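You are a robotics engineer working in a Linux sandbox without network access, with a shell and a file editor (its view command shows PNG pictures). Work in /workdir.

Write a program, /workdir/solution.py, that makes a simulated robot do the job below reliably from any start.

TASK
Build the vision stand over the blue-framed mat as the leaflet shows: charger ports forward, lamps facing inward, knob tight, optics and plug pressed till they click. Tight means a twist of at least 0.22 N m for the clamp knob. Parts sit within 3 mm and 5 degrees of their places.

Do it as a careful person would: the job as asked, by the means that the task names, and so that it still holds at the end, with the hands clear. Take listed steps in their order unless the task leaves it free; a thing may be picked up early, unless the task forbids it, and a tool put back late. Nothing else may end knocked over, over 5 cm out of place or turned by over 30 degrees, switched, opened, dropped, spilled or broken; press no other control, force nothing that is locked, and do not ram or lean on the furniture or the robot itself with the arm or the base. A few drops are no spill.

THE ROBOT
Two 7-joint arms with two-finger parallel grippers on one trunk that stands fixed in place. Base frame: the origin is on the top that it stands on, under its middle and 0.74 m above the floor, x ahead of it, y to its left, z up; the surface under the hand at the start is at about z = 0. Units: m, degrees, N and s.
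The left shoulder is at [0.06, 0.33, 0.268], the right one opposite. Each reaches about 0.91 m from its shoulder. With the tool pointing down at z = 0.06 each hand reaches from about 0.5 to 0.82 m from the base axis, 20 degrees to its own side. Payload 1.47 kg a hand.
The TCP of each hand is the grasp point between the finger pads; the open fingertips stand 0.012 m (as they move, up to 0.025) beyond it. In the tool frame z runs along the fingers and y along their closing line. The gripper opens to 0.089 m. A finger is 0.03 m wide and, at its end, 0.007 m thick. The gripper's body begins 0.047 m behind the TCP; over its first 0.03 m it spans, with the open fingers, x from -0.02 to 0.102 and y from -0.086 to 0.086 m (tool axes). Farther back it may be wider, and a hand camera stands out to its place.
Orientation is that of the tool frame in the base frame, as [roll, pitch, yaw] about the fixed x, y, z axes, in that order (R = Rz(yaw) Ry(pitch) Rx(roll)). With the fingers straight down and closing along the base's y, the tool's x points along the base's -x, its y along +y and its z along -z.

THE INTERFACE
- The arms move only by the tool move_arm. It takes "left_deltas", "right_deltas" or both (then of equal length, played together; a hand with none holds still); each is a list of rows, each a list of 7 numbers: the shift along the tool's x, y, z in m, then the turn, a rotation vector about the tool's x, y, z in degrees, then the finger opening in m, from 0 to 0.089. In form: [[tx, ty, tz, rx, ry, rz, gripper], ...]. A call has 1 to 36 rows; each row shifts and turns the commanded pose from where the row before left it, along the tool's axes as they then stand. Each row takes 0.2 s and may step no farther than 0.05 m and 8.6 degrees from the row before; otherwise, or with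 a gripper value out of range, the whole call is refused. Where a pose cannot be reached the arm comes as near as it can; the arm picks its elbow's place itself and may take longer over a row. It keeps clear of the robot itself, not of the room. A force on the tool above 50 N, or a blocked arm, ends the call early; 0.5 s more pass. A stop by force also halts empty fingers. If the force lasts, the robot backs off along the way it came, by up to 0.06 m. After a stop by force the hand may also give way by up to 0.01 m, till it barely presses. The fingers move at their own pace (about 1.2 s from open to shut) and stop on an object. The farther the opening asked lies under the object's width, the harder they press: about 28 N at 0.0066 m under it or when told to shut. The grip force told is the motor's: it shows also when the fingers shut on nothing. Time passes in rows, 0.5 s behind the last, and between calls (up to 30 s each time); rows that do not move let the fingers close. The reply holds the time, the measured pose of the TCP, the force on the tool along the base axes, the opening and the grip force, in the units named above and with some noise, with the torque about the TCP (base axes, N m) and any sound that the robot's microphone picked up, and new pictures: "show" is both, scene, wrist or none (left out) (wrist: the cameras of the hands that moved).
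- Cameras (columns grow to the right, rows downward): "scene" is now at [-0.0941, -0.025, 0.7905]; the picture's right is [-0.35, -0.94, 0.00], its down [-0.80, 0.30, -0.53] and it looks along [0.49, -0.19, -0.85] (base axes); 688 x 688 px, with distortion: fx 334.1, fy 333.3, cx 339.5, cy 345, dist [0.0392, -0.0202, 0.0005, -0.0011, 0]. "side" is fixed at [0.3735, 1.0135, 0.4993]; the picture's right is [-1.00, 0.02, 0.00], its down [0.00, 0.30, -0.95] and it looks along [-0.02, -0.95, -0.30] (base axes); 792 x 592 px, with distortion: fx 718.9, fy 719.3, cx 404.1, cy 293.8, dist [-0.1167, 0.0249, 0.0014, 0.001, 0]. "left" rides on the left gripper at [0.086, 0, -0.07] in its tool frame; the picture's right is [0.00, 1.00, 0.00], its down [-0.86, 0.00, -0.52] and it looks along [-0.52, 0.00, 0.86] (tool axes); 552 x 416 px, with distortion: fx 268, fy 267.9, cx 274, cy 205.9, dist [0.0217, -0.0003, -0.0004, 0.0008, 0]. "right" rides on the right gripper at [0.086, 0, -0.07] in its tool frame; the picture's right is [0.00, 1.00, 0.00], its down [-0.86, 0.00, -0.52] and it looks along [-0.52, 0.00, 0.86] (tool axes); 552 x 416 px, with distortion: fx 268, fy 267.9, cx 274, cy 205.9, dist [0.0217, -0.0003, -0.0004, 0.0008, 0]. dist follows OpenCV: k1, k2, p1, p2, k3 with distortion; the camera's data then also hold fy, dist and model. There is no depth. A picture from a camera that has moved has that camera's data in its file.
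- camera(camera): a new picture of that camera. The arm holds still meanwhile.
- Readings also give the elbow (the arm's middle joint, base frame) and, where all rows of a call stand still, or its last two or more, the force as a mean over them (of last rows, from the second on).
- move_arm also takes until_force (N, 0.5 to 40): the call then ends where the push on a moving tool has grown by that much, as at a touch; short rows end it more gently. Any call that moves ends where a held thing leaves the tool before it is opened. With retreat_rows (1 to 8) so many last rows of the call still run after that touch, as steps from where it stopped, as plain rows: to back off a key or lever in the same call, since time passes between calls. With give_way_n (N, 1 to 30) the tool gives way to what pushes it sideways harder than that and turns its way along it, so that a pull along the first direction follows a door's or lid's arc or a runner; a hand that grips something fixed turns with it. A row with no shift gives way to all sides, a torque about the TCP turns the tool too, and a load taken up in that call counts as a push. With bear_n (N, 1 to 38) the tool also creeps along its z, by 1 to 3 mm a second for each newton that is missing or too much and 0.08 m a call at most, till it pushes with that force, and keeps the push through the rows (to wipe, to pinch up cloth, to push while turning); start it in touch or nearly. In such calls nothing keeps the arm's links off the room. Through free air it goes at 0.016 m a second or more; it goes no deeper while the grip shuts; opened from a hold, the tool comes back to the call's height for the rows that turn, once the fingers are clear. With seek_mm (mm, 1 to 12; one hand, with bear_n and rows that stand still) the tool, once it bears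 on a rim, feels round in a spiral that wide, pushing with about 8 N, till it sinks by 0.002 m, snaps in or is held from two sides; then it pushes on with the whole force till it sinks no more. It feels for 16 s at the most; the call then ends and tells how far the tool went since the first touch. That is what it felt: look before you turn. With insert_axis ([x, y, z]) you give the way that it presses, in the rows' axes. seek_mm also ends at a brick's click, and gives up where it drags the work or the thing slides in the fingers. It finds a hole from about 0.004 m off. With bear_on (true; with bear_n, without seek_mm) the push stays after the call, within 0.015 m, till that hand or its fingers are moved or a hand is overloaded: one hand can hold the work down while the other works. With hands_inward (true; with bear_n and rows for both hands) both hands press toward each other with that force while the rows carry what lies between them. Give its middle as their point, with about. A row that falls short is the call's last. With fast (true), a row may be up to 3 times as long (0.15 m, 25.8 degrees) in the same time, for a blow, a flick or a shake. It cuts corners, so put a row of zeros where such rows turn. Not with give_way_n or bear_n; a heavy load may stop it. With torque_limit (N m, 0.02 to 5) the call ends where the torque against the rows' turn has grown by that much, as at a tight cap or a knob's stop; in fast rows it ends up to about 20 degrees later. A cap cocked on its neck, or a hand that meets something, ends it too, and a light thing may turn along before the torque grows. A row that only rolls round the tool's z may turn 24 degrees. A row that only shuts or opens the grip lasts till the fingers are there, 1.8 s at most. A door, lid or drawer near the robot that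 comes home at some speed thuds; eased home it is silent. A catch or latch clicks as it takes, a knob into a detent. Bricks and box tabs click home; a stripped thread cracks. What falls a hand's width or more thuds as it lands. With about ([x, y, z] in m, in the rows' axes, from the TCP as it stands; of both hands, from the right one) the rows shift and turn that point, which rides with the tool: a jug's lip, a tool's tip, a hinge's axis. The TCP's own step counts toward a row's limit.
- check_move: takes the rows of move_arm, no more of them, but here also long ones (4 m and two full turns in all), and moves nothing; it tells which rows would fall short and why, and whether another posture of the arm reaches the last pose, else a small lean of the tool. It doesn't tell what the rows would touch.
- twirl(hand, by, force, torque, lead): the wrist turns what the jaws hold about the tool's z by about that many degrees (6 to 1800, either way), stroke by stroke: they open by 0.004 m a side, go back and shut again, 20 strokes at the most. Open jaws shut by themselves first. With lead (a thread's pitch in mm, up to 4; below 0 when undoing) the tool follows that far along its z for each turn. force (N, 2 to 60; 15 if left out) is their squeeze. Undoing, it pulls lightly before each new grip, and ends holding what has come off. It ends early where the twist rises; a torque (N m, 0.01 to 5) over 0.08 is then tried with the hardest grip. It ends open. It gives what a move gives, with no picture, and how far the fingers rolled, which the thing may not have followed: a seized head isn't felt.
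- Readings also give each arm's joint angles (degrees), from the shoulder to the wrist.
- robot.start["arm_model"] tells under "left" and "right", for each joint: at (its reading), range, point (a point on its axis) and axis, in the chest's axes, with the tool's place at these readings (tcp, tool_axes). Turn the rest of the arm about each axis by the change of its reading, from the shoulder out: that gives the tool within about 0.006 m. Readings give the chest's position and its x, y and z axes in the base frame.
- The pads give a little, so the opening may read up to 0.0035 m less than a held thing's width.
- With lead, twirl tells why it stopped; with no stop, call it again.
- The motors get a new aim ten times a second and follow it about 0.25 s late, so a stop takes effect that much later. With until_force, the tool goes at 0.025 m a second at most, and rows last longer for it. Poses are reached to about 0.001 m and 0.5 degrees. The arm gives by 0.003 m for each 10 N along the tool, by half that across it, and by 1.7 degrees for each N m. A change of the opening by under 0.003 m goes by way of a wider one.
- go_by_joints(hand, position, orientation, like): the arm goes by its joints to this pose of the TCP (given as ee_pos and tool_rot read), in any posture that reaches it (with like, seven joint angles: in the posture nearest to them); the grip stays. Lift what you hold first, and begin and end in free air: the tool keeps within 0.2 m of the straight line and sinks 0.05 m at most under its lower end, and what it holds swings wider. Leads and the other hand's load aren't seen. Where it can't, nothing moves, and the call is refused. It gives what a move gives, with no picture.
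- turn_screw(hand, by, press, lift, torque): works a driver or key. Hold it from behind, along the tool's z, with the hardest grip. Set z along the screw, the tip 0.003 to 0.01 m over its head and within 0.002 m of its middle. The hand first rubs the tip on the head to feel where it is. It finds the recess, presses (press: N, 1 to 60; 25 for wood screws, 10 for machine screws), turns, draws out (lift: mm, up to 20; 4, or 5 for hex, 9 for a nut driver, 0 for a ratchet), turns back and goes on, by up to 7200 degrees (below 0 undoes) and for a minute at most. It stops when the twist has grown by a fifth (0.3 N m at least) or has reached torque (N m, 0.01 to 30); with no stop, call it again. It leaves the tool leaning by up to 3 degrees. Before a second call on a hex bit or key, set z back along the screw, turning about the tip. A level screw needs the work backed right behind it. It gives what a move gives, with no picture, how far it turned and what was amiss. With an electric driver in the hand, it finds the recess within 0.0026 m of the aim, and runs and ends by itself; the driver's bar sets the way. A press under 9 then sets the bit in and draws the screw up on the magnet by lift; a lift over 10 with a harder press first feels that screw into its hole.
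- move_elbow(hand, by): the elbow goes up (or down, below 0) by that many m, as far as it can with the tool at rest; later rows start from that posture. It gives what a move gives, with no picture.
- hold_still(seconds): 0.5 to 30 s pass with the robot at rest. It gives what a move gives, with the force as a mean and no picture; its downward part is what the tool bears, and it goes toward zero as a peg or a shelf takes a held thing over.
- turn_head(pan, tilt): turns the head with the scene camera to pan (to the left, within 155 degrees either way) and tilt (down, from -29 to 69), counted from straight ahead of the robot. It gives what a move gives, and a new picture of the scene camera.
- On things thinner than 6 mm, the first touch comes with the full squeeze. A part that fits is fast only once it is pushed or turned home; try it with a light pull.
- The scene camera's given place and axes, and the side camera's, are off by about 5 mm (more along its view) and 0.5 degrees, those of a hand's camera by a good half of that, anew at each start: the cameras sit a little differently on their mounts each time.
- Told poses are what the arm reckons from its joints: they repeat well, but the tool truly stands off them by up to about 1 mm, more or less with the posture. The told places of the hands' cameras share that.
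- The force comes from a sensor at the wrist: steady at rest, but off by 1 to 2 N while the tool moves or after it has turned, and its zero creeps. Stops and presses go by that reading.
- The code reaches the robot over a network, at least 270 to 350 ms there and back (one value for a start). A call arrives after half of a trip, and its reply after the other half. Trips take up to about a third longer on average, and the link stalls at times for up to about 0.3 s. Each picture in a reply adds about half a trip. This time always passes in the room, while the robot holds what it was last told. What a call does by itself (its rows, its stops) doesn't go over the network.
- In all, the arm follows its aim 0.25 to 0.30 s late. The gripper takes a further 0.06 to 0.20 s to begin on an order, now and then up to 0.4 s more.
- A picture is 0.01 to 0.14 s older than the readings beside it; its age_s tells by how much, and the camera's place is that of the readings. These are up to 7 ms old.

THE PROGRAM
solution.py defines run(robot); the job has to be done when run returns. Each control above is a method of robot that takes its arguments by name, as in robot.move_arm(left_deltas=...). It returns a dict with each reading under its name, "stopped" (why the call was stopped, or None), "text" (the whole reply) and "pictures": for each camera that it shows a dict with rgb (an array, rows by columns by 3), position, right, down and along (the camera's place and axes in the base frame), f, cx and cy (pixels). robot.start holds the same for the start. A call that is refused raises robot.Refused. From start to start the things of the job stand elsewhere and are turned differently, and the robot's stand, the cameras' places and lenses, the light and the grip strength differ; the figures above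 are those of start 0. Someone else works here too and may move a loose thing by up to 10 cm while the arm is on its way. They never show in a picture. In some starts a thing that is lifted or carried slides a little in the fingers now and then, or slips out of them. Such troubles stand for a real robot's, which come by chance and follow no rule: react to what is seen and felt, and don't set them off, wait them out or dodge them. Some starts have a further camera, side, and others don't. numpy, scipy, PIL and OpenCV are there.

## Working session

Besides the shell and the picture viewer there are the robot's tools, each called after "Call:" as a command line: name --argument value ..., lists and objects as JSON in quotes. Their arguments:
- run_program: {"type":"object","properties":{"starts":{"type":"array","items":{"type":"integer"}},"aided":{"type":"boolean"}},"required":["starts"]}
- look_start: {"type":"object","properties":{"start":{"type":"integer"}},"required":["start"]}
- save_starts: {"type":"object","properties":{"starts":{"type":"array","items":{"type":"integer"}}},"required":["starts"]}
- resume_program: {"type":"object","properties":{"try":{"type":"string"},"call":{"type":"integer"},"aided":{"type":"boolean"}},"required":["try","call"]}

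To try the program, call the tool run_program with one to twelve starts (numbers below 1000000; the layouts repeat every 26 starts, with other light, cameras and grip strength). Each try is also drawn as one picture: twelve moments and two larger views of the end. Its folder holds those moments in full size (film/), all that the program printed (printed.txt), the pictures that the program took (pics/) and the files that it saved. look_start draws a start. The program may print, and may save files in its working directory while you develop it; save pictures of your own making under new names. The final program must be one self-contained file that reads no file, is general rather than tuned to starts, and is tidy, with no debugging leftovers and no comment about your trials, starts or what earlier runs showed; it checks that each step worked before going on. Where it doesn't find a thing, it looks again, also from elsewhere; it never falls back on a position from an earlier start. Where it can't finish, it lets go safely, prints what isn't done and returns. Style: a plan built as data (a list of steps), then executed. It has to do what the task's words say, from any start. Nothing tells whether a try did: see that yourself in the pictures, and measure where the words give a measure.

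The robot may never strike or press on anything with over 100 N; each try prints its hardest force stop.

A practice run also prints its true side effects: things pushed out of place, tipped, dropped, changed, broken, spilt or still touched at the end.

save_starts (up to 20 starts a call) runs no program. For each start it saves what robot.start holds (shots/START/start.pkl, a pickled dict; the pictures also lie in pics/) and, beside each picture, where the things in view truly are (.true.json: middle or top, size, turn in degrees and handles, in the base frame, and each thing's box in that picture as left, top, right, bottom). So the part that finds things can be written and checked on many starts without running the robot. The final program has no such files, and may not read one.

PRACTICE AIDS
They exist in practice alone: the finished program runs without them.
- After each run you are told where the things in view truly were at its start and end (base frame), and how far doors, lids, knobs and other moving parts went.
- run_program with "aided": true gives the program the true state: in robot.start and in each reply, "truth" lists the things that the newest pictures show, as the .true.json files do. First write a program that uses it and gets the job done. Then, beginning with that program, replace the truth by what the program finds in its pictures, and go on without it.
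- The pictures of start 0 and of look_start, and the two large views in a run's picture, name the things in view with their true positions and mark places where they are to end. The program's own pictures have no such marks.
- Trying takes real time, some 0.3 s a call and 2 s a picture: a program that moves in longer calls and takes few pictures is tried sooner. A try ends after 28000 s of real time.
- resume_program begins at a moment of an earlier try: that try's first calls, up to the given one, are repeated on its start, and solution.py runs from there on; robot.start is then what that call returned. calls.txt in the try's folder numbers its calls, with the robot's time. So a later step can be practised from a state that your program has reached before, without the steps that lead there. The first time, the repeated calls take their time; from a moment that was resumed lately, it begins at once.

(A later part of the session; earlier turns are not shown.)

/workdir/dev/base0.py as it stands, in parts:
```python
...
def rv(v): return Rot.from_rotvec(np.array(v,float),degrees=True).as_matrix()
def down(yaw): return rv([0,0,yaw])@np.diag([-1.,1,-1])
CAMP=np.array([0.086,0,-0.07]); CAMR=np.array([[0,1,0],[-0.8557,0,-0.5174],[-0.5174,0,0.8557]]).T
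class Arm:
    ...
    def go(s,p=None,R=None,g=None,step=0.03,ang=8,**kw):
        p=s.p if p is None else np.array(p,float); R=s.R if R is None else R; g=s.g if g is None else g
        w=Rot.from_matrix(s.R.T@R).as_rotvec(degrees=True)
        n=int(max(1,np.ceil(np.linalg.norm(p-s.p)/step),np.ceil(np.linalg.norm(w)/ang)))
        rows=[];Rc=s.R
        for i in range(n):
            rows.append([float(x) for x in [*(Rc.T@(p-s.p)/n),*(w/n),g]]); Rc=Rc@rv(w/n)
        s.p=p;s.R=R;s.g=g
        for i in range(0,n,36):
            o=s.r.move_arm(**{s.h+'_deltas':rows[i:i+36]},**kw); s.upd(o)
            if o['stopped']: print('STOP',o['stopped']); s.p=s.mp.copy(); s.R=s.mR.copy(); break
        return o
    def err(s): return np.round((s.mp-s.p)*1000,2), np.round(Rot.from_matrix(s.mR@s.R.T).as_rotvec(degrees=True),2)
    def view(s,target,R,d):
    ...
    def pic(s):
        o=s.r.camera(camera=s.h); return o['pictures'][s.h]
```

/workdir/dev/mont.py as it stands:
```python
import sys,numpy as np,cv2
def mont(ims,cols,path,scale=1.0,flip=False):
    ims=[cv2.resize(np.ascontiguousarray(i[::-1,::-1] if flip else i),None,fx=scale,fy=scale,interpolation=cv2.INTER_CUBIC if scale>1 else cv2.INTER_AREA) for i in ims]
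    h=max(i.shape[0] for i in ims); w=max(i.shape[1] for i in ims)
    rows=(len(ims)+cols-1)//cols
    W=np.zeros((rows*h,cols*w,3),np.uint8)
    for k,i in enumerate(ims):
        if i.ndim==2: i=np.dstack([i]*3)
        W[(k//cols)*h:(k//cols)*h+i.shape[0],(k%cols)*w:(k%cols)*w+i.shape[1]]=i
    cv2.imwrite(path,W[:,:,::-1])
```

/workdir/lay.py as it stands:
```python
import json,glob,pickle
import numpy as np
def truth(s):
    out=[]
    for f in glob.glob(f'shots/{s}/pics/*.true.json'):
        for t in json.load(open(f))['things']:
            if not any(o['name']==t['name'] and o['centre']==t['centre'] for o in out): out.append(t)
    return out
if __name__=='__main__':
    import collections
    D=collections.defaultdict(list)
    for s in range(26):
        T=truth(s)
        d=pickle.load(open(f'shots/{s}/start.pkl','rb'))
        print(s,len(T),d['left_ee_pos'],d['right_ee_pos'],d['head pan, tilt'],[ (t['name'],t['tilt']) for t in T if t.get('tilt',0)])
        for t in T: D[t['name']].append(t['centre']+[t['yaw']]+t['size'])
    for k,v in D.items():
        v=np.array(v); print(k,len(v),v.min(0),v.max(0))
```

View /workdir/pics/a.png

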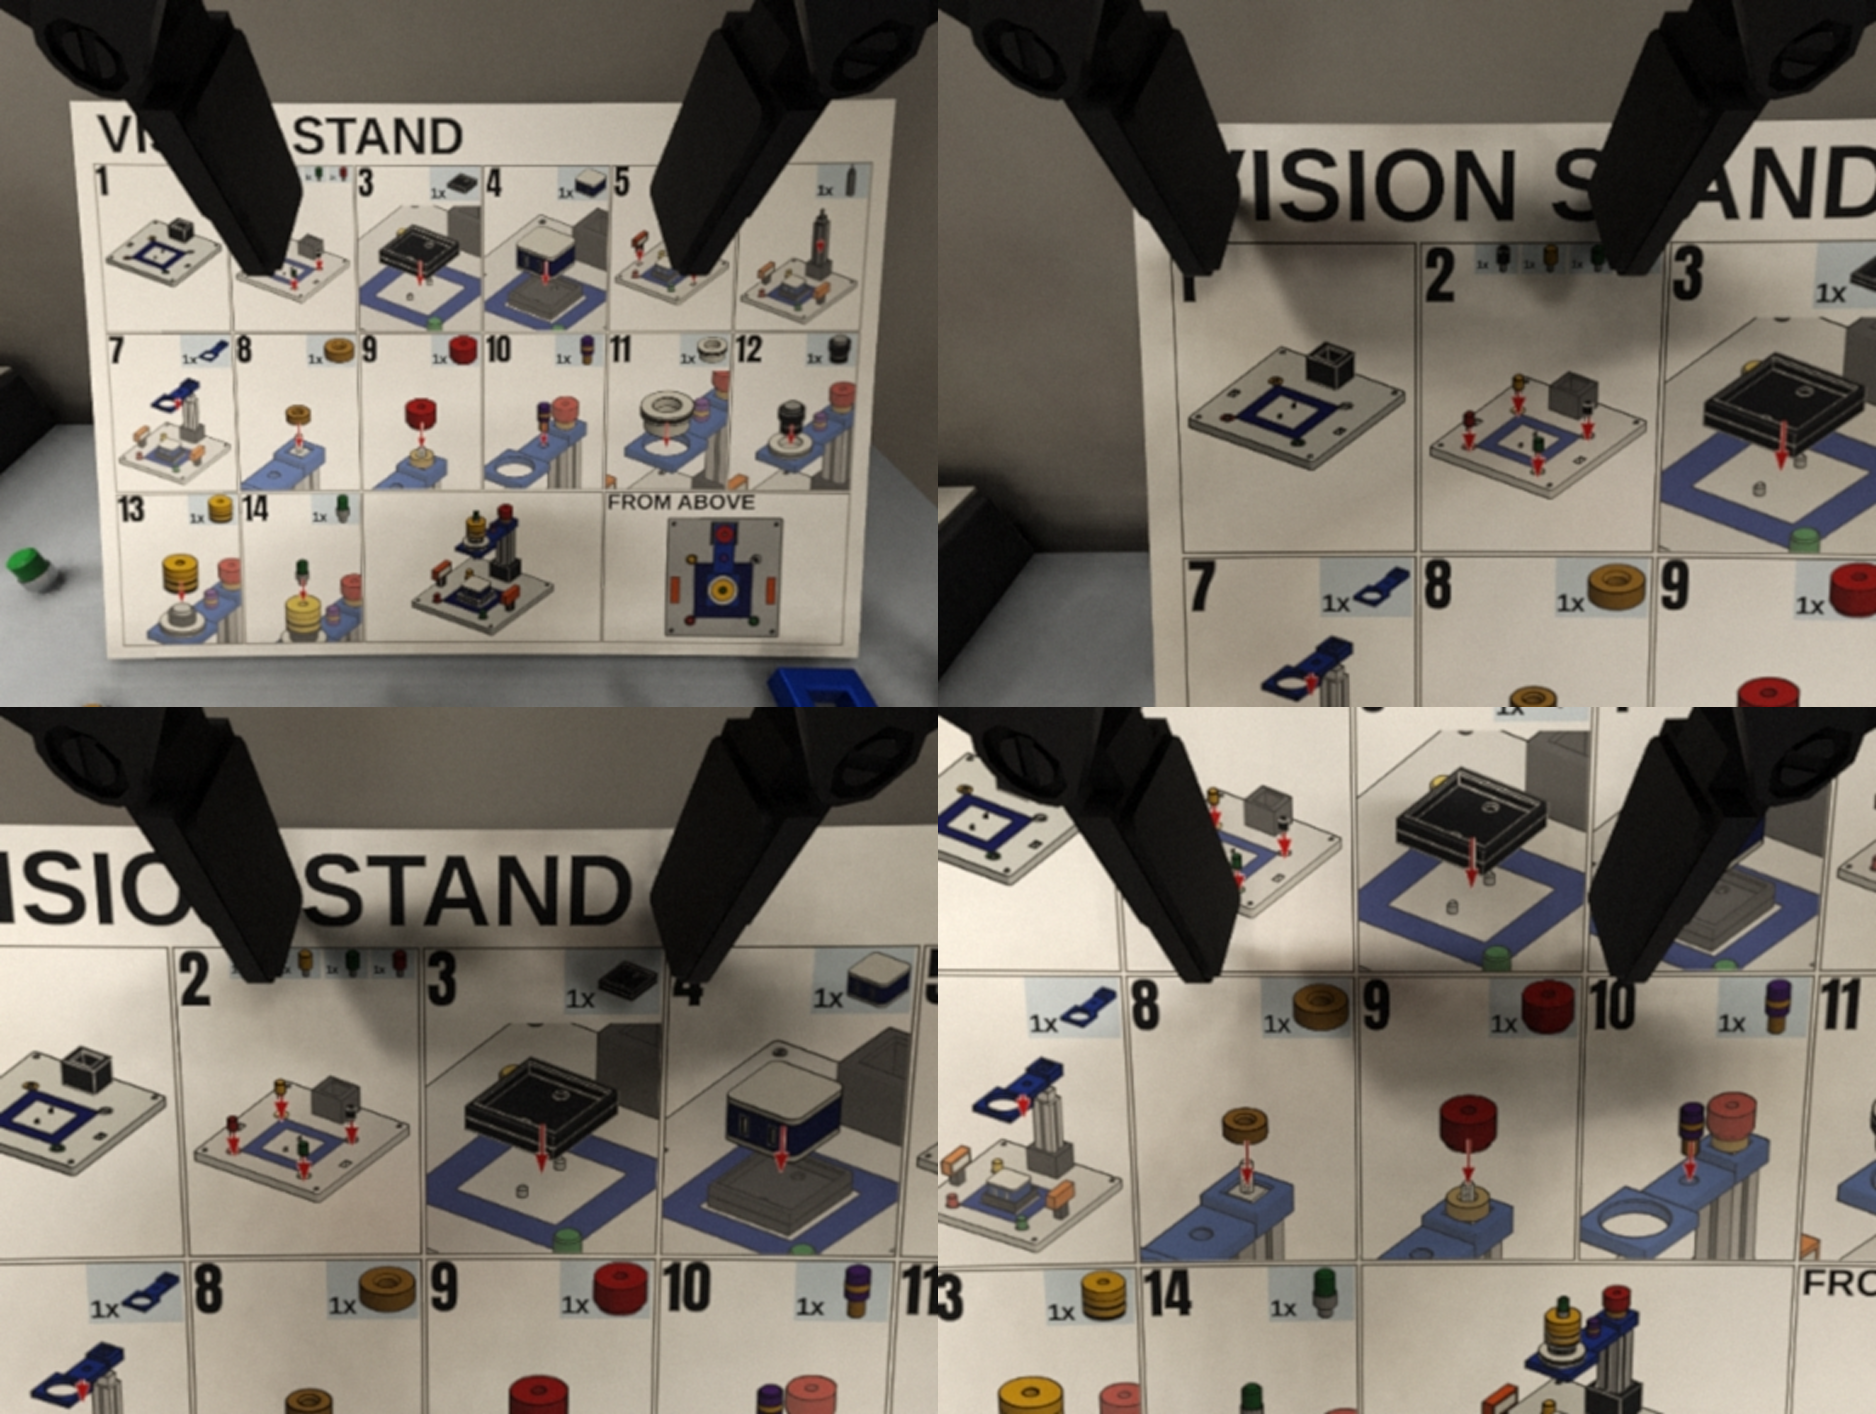

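```bash
cd /workdir; python3 - <<'E'
import re
s=open('dev/base0.py').read()
s=s.replace("        return o\n    def err","        if np.linalg.norm(s.mp-s.p)>0.003: print('SHORT',s.err(),[l for l in o['text'].split('\\n') if not l.startswith(('left_','right_','chest','head','clock'))]); s.p=s.mp.copy(); s.R=s.mR.copy()\n        return o\n    def err")
open('dev/base0.py','w').write(s)
from lay import truth
import numpy as np, cv2
ims=[]
col={'corner peg':(0,0,255),'side lamp':(0,128,255),'part nest':(60,60,60),'demo charger':(200,200,0),'column':(128,128,128),'camera arm':(255,0,0),'clamp collar':(0,128,128),'clamp knob':(0,0,160),'ring light':(200,150,200),'lens':(0,0,0),'camera':(0,220,220),'radio plug':(0,180,0)}
im=np.full((900,1300,3),255,np.uint8)
def px(x,y): return (int(450-y*1000),int(780-x*1000))
for b in (0.33,-0.33):
    for r in (63,200,725): cv2.circle(im,px(0.06,b),r,(180,180,180),1)
for s in range(26):
    for t in truth(s):
        c=t['centre']; cv2.circle(im,px(*c[:2]),6,col[t['name']],-1); cv2.putText(im,str(s),px(c[0],c[1]-0.006),0,0.35,(0,0,0))
        d=np.hypot(c[0]-.06,c[1]+.33); dl=np.hypot(c[0]-.06,c[1]-.33)
        if d<0.2 and dl>0.62: print(s,t['name'],c,round(d,3),round(dl,3))
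for i,(k,v) in enumerate(col.items()): cv2.putText(im,k,(10,20+20*i),0,0.5,v,2)
cv2.imwrite('pics/a.png',im)
for t in truth(3): print(t['name'],t['centre'],t['yaw'])
E
```

```text
0 lens [0.136, -0.399, 0.021] 0.103 0.733
1 camera [0.191, -0.305, 0.019] 0.133 0.648
2 corner peg [0.214, -0.362, 0.008] 0.157 0.709
2 camera [0.11, -0.42, 0.019] 0.103 0.752
2 radio plug [0.177, -0.319, 0.018] 0.118 0.659
4 part nest [0.204, -0.38, 0.008] 0.152 0.724
4 demo charger [0.057, -0.463, 0.015] 0.133 0.793
5 part nest [0.187, -0.284, 0.008] 0.135 0.627
6 demo charger [0.127, -0.425, 0.015] 0.116 0.758
6 lens [0.256, -0.319, 0.021] 0.196 0.678
7 ring light [0.195, -0.389, 0.014] 0.147 0.732
8 demo charger [0.166, -0.309, 0.015] 0.108 0.648
10 part nest [0.247, -0.288, 0.008] 0.192 0.646
10 column [0.21, -0.401, 0.085] 0.166 0.746
11 ring light [0.247, -0.263, 0.014] 0.199 0.622
11 lens [0.19, -0.352, 0.021] 0.132 0.694
12 demo charger [0.241, -0.386, 0.015] 0.189 0.739
12 ring light [0.253, -0.288, 0.014] 0.198 0.647
13 ring light [0.212, -0.33, 0.014] 0.152 0.677
14 demo charger [0.142, -0.429, 0.015] 0.129 0.763
14 camera [0.18, -0.305, 0.019] 0.123 0.646
15 demo charger [0.173, -0.324, 0.015] 0.113 0.664
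16 part nest [0.145, -0.463, 0.008] 0.158 0.798
16 radio plug [0.163, -0.29, 0.018] 0.11 0.628
17 demo charger [0.195, -0.38, 0.015] 0.144 0.723
18 lens [0.203, -0.415, 0.021] 0.166 0.759
18 camera [0.074, -0.452, 0.019] 0.123 0.782
19 ring light [0.207, -0.303, 0.014] 0.149 0.65
20 corner peg [0.165, -0.438, 0.015] 0.151 0.775
20 side lamp [0.107, -0.408, 0.032] 0.091 0.739
20 radio plug [0.19, -0.302, 0.018] 0.133 0.645
21 demo charger [0.187, -0.373, 0.015] 0.134 0.714
22 part nest [0.141, -0.439, 0.008] 0.136 0.773
23 demo charger [0.201, -0.339, 0.015] 0.141 0.684
corner peg [0.203, -0.02, 0.015] 42.0
corner peg [0.255, 0.075, 0.015] -43.0
corner peg [0.139, 0.11, 0.015] -18.0
corner peg [0.513, 0.002, 0.015] 42.0
side lamp [0.48, 0.189, 0.032] -17.0
side lamp [0.206, 0.185, 0.032] 131.0
part nest [0.141, -0.171, 0.008] -40.0
demo charger [0.275, -0.293, 0.015] 53.0
column [0.504, -0.322, 0.085] 111.0
camera arm [0.444, -0.23, 0.01] -90.0
clamp collar [0.376, 0.204, 0.005] 33.0
clamp knob [0.492, 0.088, 0.011] -93.0
ring light [0.024, -0.226, 0.014] 158.0
lens [0.581, -0.313, 0.021] 35.0
camera [0.128, -0.049, 0.019] 12.0
radio plug [0.227, -0.147, 0.018] 63.0
```

View /workdir/pics/a.png

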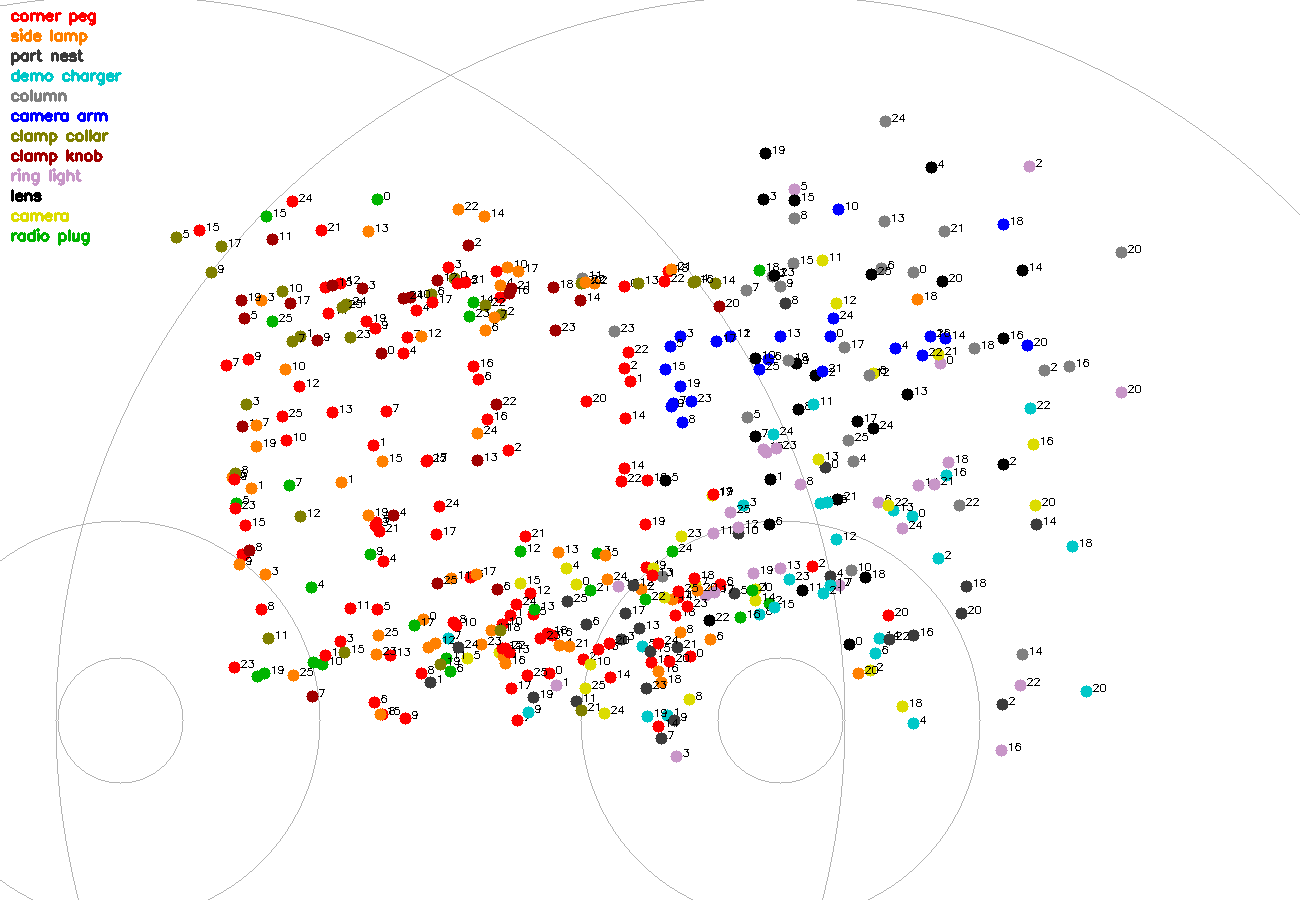

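```bash
cd /workdir; cat > dev/e2.py <<'E'
def run(robot):
    L=Arm(robot,'left'); Rr=Arm(robot,'right')
    P=[]
    def shoot(A,name,c,yaw,tilts,d=0.125):
        for i,t in enumerate(tilts):
            R=rv([0,0,yaw])@rv([0,-t,0])@down(0)
            p=np.array(c)-R@CAMR[:,2]*d-R@CAMP
            if i==0: A.go([p[0],p[1],max(A.p[2],p[2])],R,step=0.045)
            A.go(p,R); pic=A.pic(); pic['name']=name; pic['hand']=A.h; pic['tcp']=A.mp; pic['R']=A.mR; pic['q']=A.q; P.append(pic)
            print(name,t,A.err(),A.q)
        A.go([A.p[0],A.p[1],max(A.p[2],0.2)],down(yaw),step=0.045)
    shoot(L,'lamp',[0.48,0.189,0.032],-20,[-31,0,25],0.14)
    shoot(L,'knob',[0.492,0.088,0.011],-30,[-31,0,25])
    shoot(L,'collar',[0.376,0.204,0.005],-30,[-31,0,25])
    shoot(L,'peg',[0.203,-0.02,0.015],-60,[-31,0,30])
    shoot(L,'plug',[0.227,-0.147,0.018],-60,[0,30])
    shoot(L,'camera',[0.128,-0.049,0.019],-90,[0,30],0.15)
    shoot(L,'mat',[0.36,-0.07,0.01],-45,[-31,0],0.19)
    L.go([0.35,0.3,0.3],down(0))
    shoot(Rr,'charger',[0.275,-0.293,0.015],60,[-31,0,25],0.13)
    shoot(Rr,'nest',[0.141,-0.171,0.008],130,[-31,0],0.13)
    shoot(Rr,'arm',[0.444,-0.23,0.01],60,[-31],0.2)
    shoot(Rr,'mat',[0.36,-0.07,0.01],45,[-31,0,30],0.15)
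    pickle.dump(P,open('p.pkl','wb'))
E
cat dev/base0.py dev/e2.py > solution.py
```

```text
(no output)
```

Call:
run_program --starts '[3]'

```text
start 3: the program ran to its end; ended at 117 s after 77 calls; force stops 0; side effects: none; picture: runs/004_start3/film.png
truly, at the start (base frame, m): corner peg middle [0.203, -0.02, 0.015], turned 42.0 degrees; corner peg middle [0.255, 0.075, 0.015], turned -43.0 degrees; corner peg middle [0.139, 0.11, 0.015], turned -18.0 degrees; corner peg middle [0.513, 0.002, 0.015], turned 42.0 degrees; side lamp middle [0.48, 0.189, 0.032], turned -17.0 degrees; side lamp middle [0.206, 0.185, 0.032], turned 131.0 degrees; part nest middle [0.141, -0.171, 0.008], turned -40.0 degrees; demo charger middle [0.275, -0.293, 0.015], turned 53.0 degrees; column middle [0.504, -0.322, 0.085], turned 111.0 degrees; camera arm middle [0.444, -0.23, 0.01], turned -90.0 degrees; clamp collar middle [0.376, 0.204, 0.005], turned 33.0 degrees; clamp knob middle [0.492, 0.088, 0.011], turned -93.0 degrees; ring light middle [0.024, -0.226, 0.014], turned 158.0 degrees; lens middle [0.581, -0.313, 0.021], turned 35.0 degrees; camera middle [0.128, -0.049, 0.019], turned 12.0 degrees; radio plug middle [0.227, -0.147, 0.018], turned 63.0 degrees
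truly, at the end (base frame, m): corner peg middle [0.203, -0.02, 0.015], turned 42.0 degrees; corner peg middle [0.255, 0.075, 0.015], turned -43.0 degrees; corner peg middle [0.139, 0.11, 0.015], turned -18.0 degrees; corner peg middle [0.513, 0.002, 0.015], turned 42.0 degrees; side lamp middle [0.48, 0.189, 0.032], turned -17.0 degrees; side lamp middle [0.206, 0.185, 0.032], turned 131.0 degrees; part nest middle [0.141, -0.171, 0.008], turned -40.0 degrees; demo charger middle [0.275, -0.293, 0.015], turned 53.0 degrees; column middle [0.504, -0.322, 0.085], turned 111.0 degrees; camera arm middle [0.444, -0.23, 0.01], turned -90.0 degrees; clamp collar middle [0.376, 0.204, 0.005], turned 33.0 degrees; clamp knob middle [0.492, 0.088, 0.011], turned -93.0 degrees; ring light middle [0.024, -0.226, 0.014], turned 158.0 degrees; lens middle [0.581, -0.313, 0.021], turned 35.0 degrees; camera middle [0.128, -0.049, 0.019], turned 12.0 degrees; radio plug middle [0.227, -0.147, 0.018], turned 63.0 degrees
7.6  107.7  115.3 -125.9  -60.9  -58.9]
camera 30 (array([0.5 , 0.69, 2.17]), array([-0.1 ,  0.35, -0.  ])) [ -32.3   15.5   91.   154.2 -121.2   -1.6  -93.2]
SHORT (array([-100.66,   29.86,    1.4 ]), array([-11.83,  -4.68, -17.09])) ['left hand out of reach, approached as far as the arm can: row 5 (row 5: joint 3, 5, 6 at its end (1 is at the shoulder); short by 0.03 m and 6.0 degrees)', "left joints allow a turn about the tool's z of: [170.0, -180.0]"]
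SHORT (array([-97.56,  28.96, 101.5 ]), array([-11.81,  -4.73, -16.59])) ['left hand out of reach, approached as far as the arm can: row 1 (row 1: joint 3, 5, 6 at its end (1 is at the shoulder); short by 0.025 m and 4.0 degrees)', "left joints allow a turn about the tool's z of: [170.0, -180.0]"]
mat -31 (array([0., 0., 0.]), array([0., 0., 0.])) [-118.9  -50.3  174.8   54.  -174.5  -94.7   -5.8]
mat 0 (array([ 0.3 ,  0.3 , -0.68]), array([0.14, 0.14, 0.1 ])) [-107.4  -44.2  146.7   81.4 -154.4  -62.2  -10.2]
charger -31 (array([-0.15,  0.9 ,  0.  ]), array([-0.26,  0.15,  0.  ])) [-60.6 -30.8  95.2 151.8  17.6  55.6 133.8]
charger 0 (array([-0.27,  0.27,  0.36]), array([0.1 , 0.17, 0.3 ])) [-15.8 -33.6  40.  174.4  35.3  38.2 109.8]
SHORT (array([ 3.62,  6.69, -2.3 ]), array([-7.92,  4.68,  0.03])) ["right hand out of reach, approached as far as the arm can: row 3 (row 3: the arm would meet the robot's body; short by 0.002 m and 3.0 degrees)", "right joints allow a turn about the tool's z of: [0.0, -340.0]"]
charger 25 (array([0., 0., 0.]), array([0., 0., 0.])) [ 39.  -62.7 -73.7 180.4 -66.4  48.  155.1]
nest -31 (array([-0.32, -0.68,  0.  ]), array([-0.34, -0.06, -0.  ])) [ 88.9  -7.2   2.3 163.7 -24.1  51.5 160.9]
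nest 0 (array([-0.36, -0.45, -0.64]), array([-0.05,  0.22,  0.1 ])) [101.9 -56.4 -57.6 180.9 -57.8  55.9 152.5]
arm -31 (array([-0.35, -0.44,  0.1 ]), array([-0.09, -0.15,  0.1 ])) [ 154.7  -37.1 -118.3  109.1  -42.2   88.8  174.8]
SHORT (array([ 5.86, -5.24, 15.2 ]), array([-2.05, -2.2 , -1.7 ])) ["right joints allow a turn about the tool's z of: [40.0, -360.0]"]
mat -31 (array([0., 0., 0.]), array([0., 0., 0.])) [ 87.3  45.6 -55.8 101.4  27.3  84.4 157.1]
SHORT (array([ -5.33,   4.57, -14.86]), array([1.67, 1.73, 1.9 ])) ["right joints allow a turn about the tool's z of: [40.0, -340.0]"]
mat 0 (array([0., 0., 0.]), array([0., 0., 0.])) [111.4  19.5 -68.4 140.3  35.   37.7 148.2]
mat 30 (array([ 0.39, -0.01,  0.07]), array([ 0.37,  0.37, -0.1 ])) [147.1  20.  -93.1 156.2 112.6  14.5  84.8]
```

```bash
cd /workdir; python3 -c "
import sys; sys.path.insert(0,'dev')
from mont import *; import pickle
P=pickle.load(open('runs/004_start3/p.pkl','rb'))
print([(i,p['name']) for i,p in enumerate(P)])
mont([P[i]['rgb'][126:286,194:354] for i in range(16)],6,'pics/a.png',2,True)
mont([P[i]['rgb'] for i in (17,19,20,21,22,23,24,25,26)],3,'pics/b.png',1.15,True)"
```

```text
[(0, 'lamp'), (1, 'lamp'), (2, 'lamp'), (3, 'knob'), (4, 'knob'), (5, 'knob'), (6, 'collar'), (7, 'collar'), (8, 'collar'), (9, 'peg'), (10, 'peg'), (11, 'peg'), (12, 'plug'), (13, 'plug'), (14, 'camera'), (15, 'camera'), (16, 'mat'), (17, 'mat'), (18, 'charger'), (19, 'charger'), (20, 'charger'), (21, 'nest'), (22, 'nest'), (23, 'arm'), (24, 'mat'), (25, 'mat'), (26, 'mat')]
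```

View /workdir/pics/a.png

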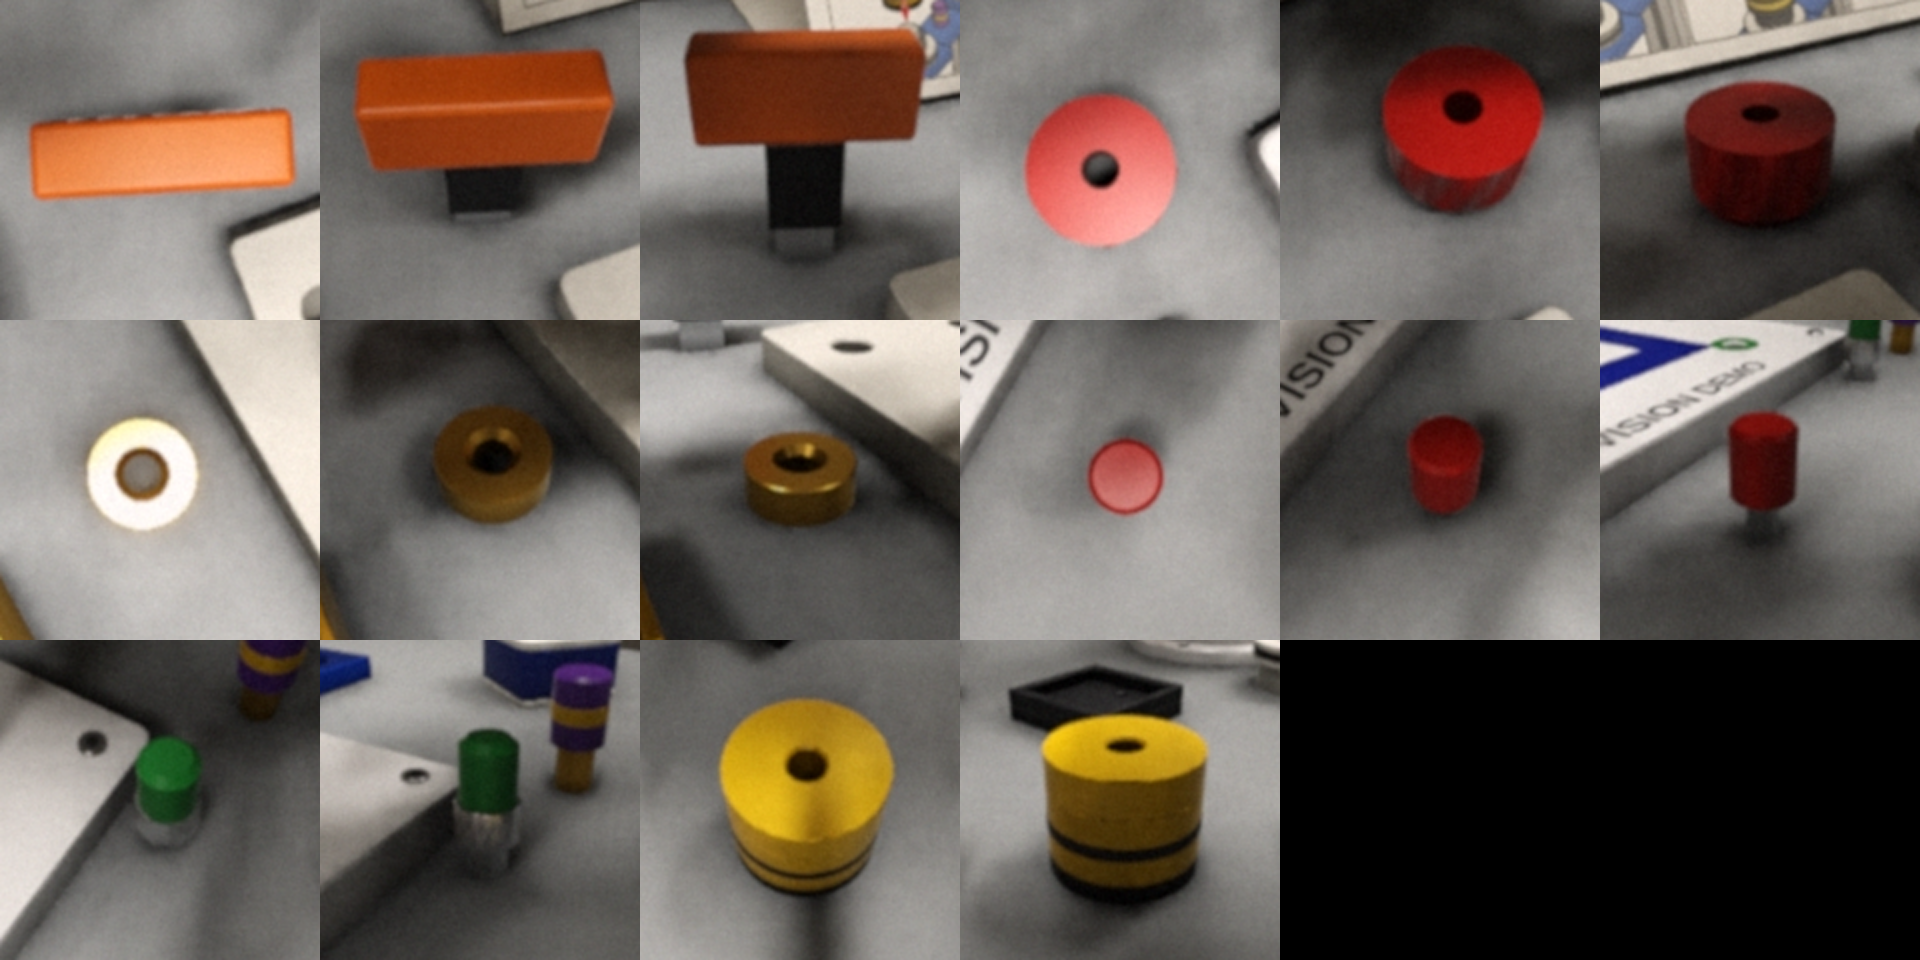

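View /workdir/pics/b.png

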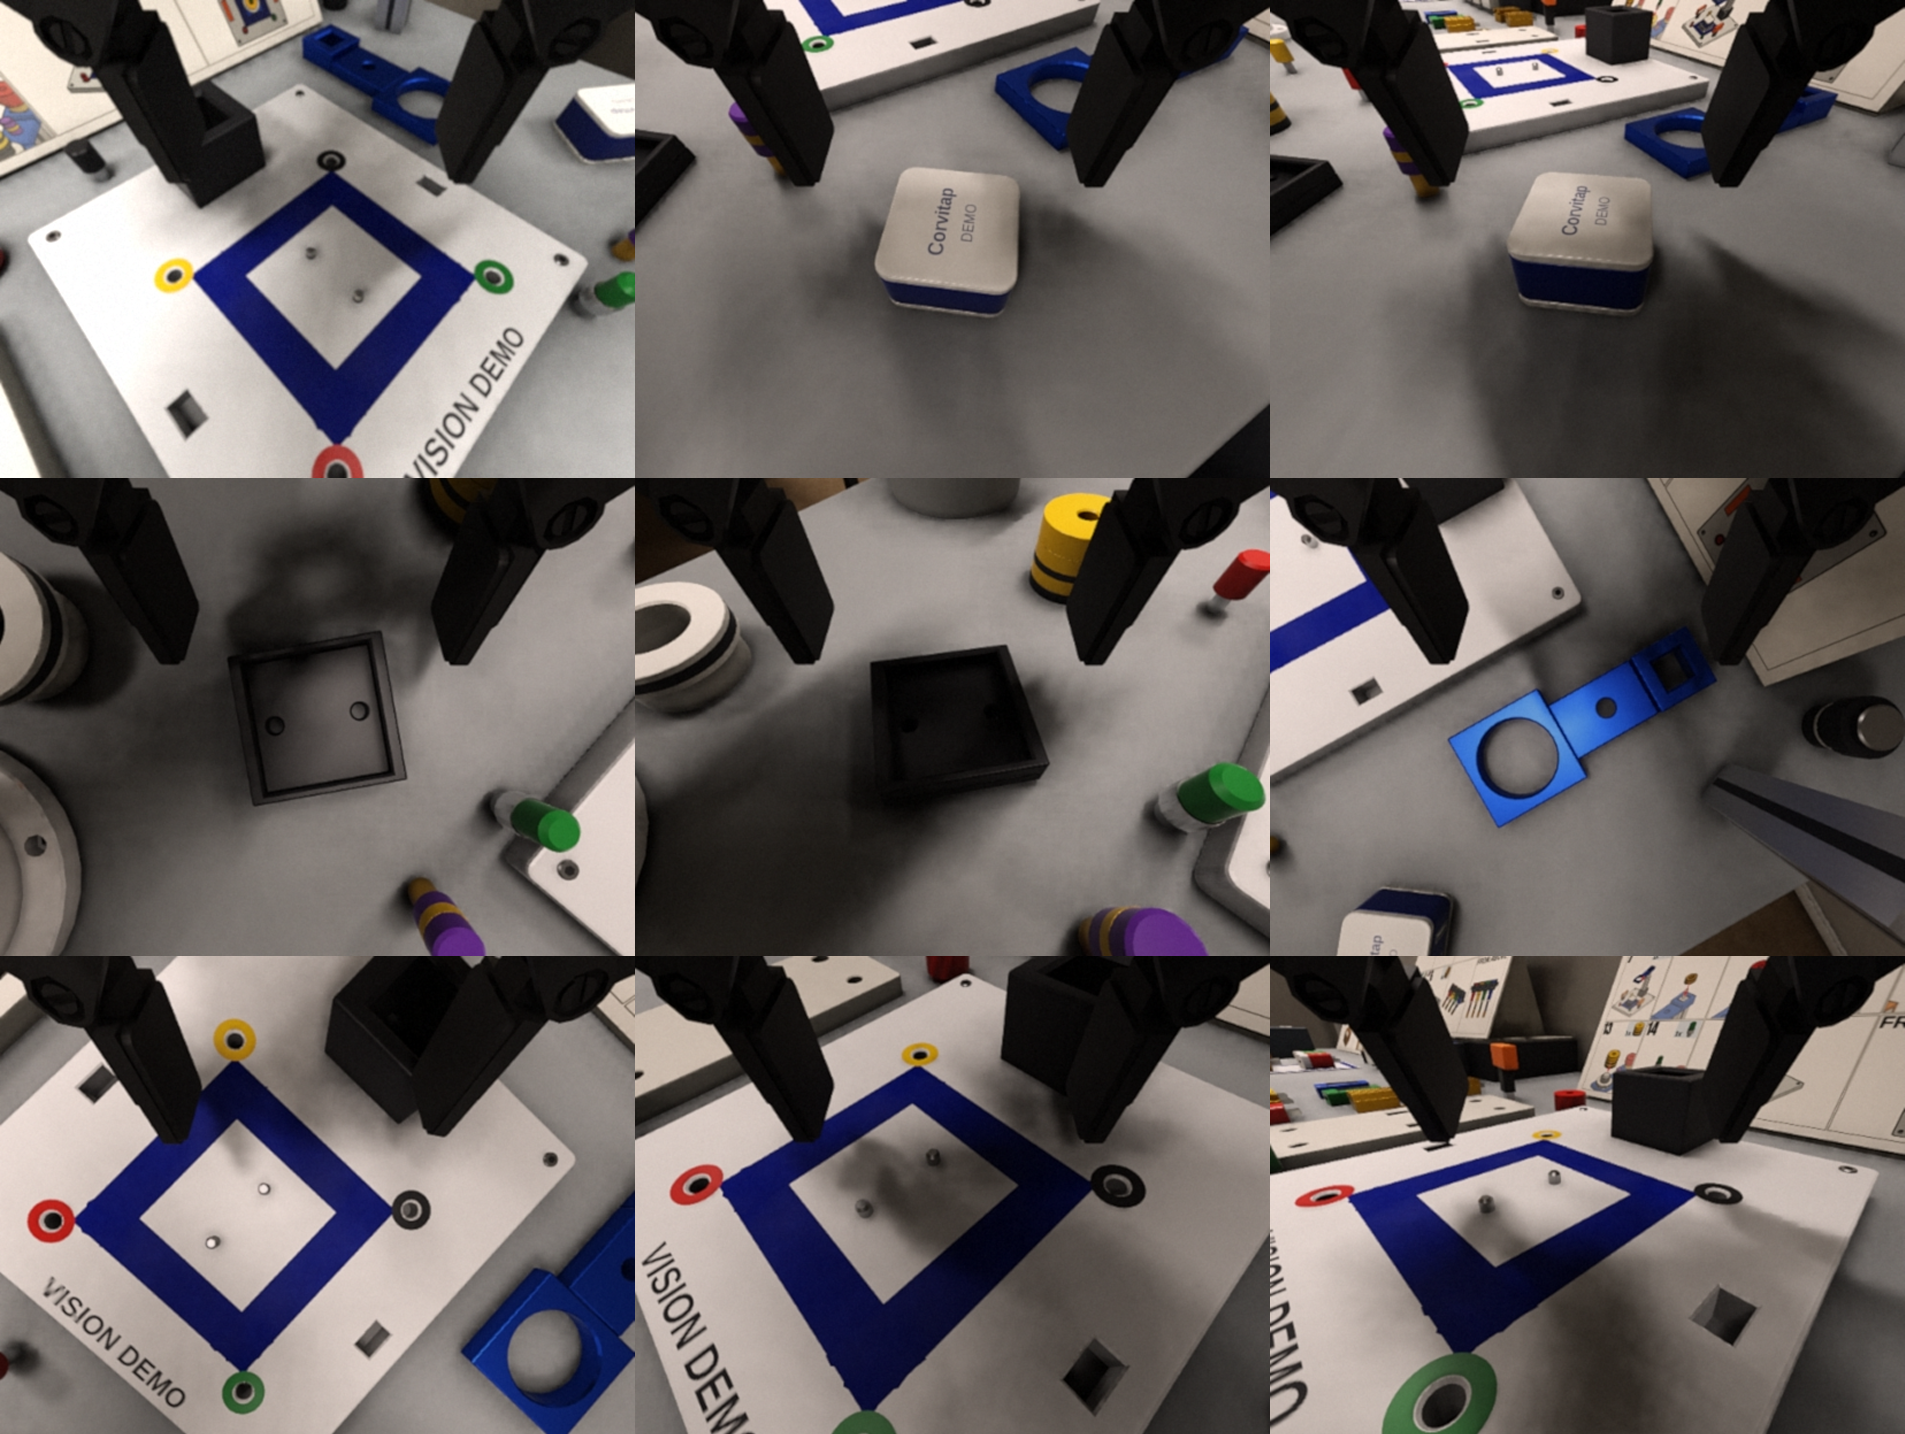

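```bash
cd /workdir; which gcc cc g++ clang; python3 -V; mkdir -p src; cat > src/00_geom.py <<'E'
import itertools
from dataclasses import dataclass, field

import cv2
import numpy as np
from scipy import ndimage
from scipy.spatial.transform import Rotation

MM = 1e-3
EX, EY, EZ = np.eye(3)


# ---------------------------------------------------------------- geometry
# A pose is a 4 x 4 matrix. Lengths are in metres and angles in degrees.

def pose(position=(0, 0, 0), rotation=None):
    T = np.eye(4)
    T[:3, 3] = position
    if rotation is not None:
        T[:3, :3] = rotation
    return T


def shift(x=0.0, y=0.0, z=0.0):
    return pose((x, y, z))


def turn(axis, angle):
    return pose(rotation=cv2.Rodrigues(np.radians(angle) * np.asarray(axis, float))[0])


def inverse(T):
    return pose(-T[:3, :3].T @ T[:3, 3], T[:3, :3].T)


def apply(T, points):
    return np.asarray(points) @ T[:3, :3].T + T[:3, 3]


def unit(v):
    return v / np.maximum(np.linalg.norm(v, axis=-1, keepdims=True), 1e-12)


def nudge(step):
    """The pose for a small step: a shift, then a rotation vector in radians."""
    return pose(step[:3], cv2.Rodrigues(np.asarray(step[3:6], float))[0])


def step_of(T):
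    return np.r_[T[:3, 3], Rotation.from_matrix(T[:3, :3]).as_rotvec()]


def apart(A, B):
    """Distance and angle between two poses."""
    step = step_of(inverse(A) @ B)
    return np.linalg.norm(step[:3]), np.degrees(np.linalg.norm(step[3:]))


def angle_between(a, b):
    return np.degrees(np.arccos(np.clip(unit(a) @ unit(b), -1, 1)))


def heading(v):
    return np.degrees(np.arctan2(v[1], v[0]))


def wrap(angle):
    return (angle + 180) % 360 - 180


E
cat > dev/kin0.py <<'E'
exec(open('src/00_geom.py').read())
import pickle
np.set_printoptions(precision=4,suppress=True,linewidth=150)
for s in (0,7):
  d=pickle.load(open(f'shots/{s}/start.pkl','rb'))
  for h in ('left','right'):
    m=d['arm_model'][h]; T=np.eye(4); print(h,d['chest position'])
    for i in range(7):
        p=np.array(m['point'][i]); a=np.array(m['axis'][i])
        print(i+1,apply(T,p),T[:3,:3]@a)
        T=T@pose(p)@turn(unit(a),-m['at'][i])@pose(-p)
    print(T@pose(m['tcp'],np.array(m['tool_axes']).T))
for s in range(26):
  d=pickle.load(open(f'shots/{s}/start.pkl','rb'))
  if s<8: print(s,[(k,p['f'],p['cx'],p['cy'],p['dist'][:2],p['rgb'].shape[:2]) for k,p in d['pictures'].items() if k in('left','scene')],d['pictures']['side']['position'])
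E
python3 dev/kin0.py | (head -24; tail -8)
```

```text
Python 3.13.15
left [0.0, -0.0, 0.2681]
1 [0.06 0.33 0.  ] [ 0.  0. -1.]
2 [0.06 0.33 0.  ] [-0.  1.  0.]
3 [0.06  0.33  0.293] [ 0.  0. -1.]
4 [0.1125 0.33   0.293 ] [ 0.      1.     -0.0001]
5 [0.0349 0.33   0.6355] [ 0.     -0.0001 -1.    ]
6 [0.0349 0.33   0.6355] [-0.0001  1.     -0.0001]
7 [-0.0411  0.33    0.7326] [ 0. -0. -1.]
[[-1.     -0.     -0.     -0.0411]
 [ 0.     -1.      0.      0.33  ]
 [-0.      0.      1.      0.8824]
 [ 0.      0.      0.      1.    ]]
right [0.0, -0.0, 0.2681]
1 [ 0.06 -0.33  0.  ] [0. 0. 1.]
2 [ 0.06 -0.33  0.  ] [-0.0001  1.      0.    ]
3 [ 0.06  -0.33   0.293] [-0.0001  0.      1.    ]
4 [ 0.1124 -0.33    0.293 ] [-0.      1.0001  0.    ]
5 [ 0.0348 -0.33    0.6355] [-0.0001 -0.      1.    ]
6 [ 0.0348 -0.33    0.6355] [ 0.0001  1.     -0.    ]
7 [-0.0412 -0.33    0.7326] [-0.0001  0.      1.    ]
[[-1.      0.     -0.0001 -0.0412]
 [-0.     -1.      0.     -0.33  ]
 [-0.0001  0.      1.      0.8824]
 [ 0.      0.      0.      1.    ]]which: no gcc in (/usr/local/sbin:/usr/local/bin:/usr/sbin:/usr/bin:/sbin:/bin)
which: no cc in (/usr/local/sbin:/usr/local/bin:/usr/sbin:/usr/bin:/sbin:/bin)
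which: no g++ in (/usr/local/sbin:/usr/local/bin:/usr/sbin:/usr/bin:/sbin:/bin)
which: no clang in (/usr/local/sbin:/usr/local/bin:/usr/sbin:/usr/bin:/sbin:/bin)
```

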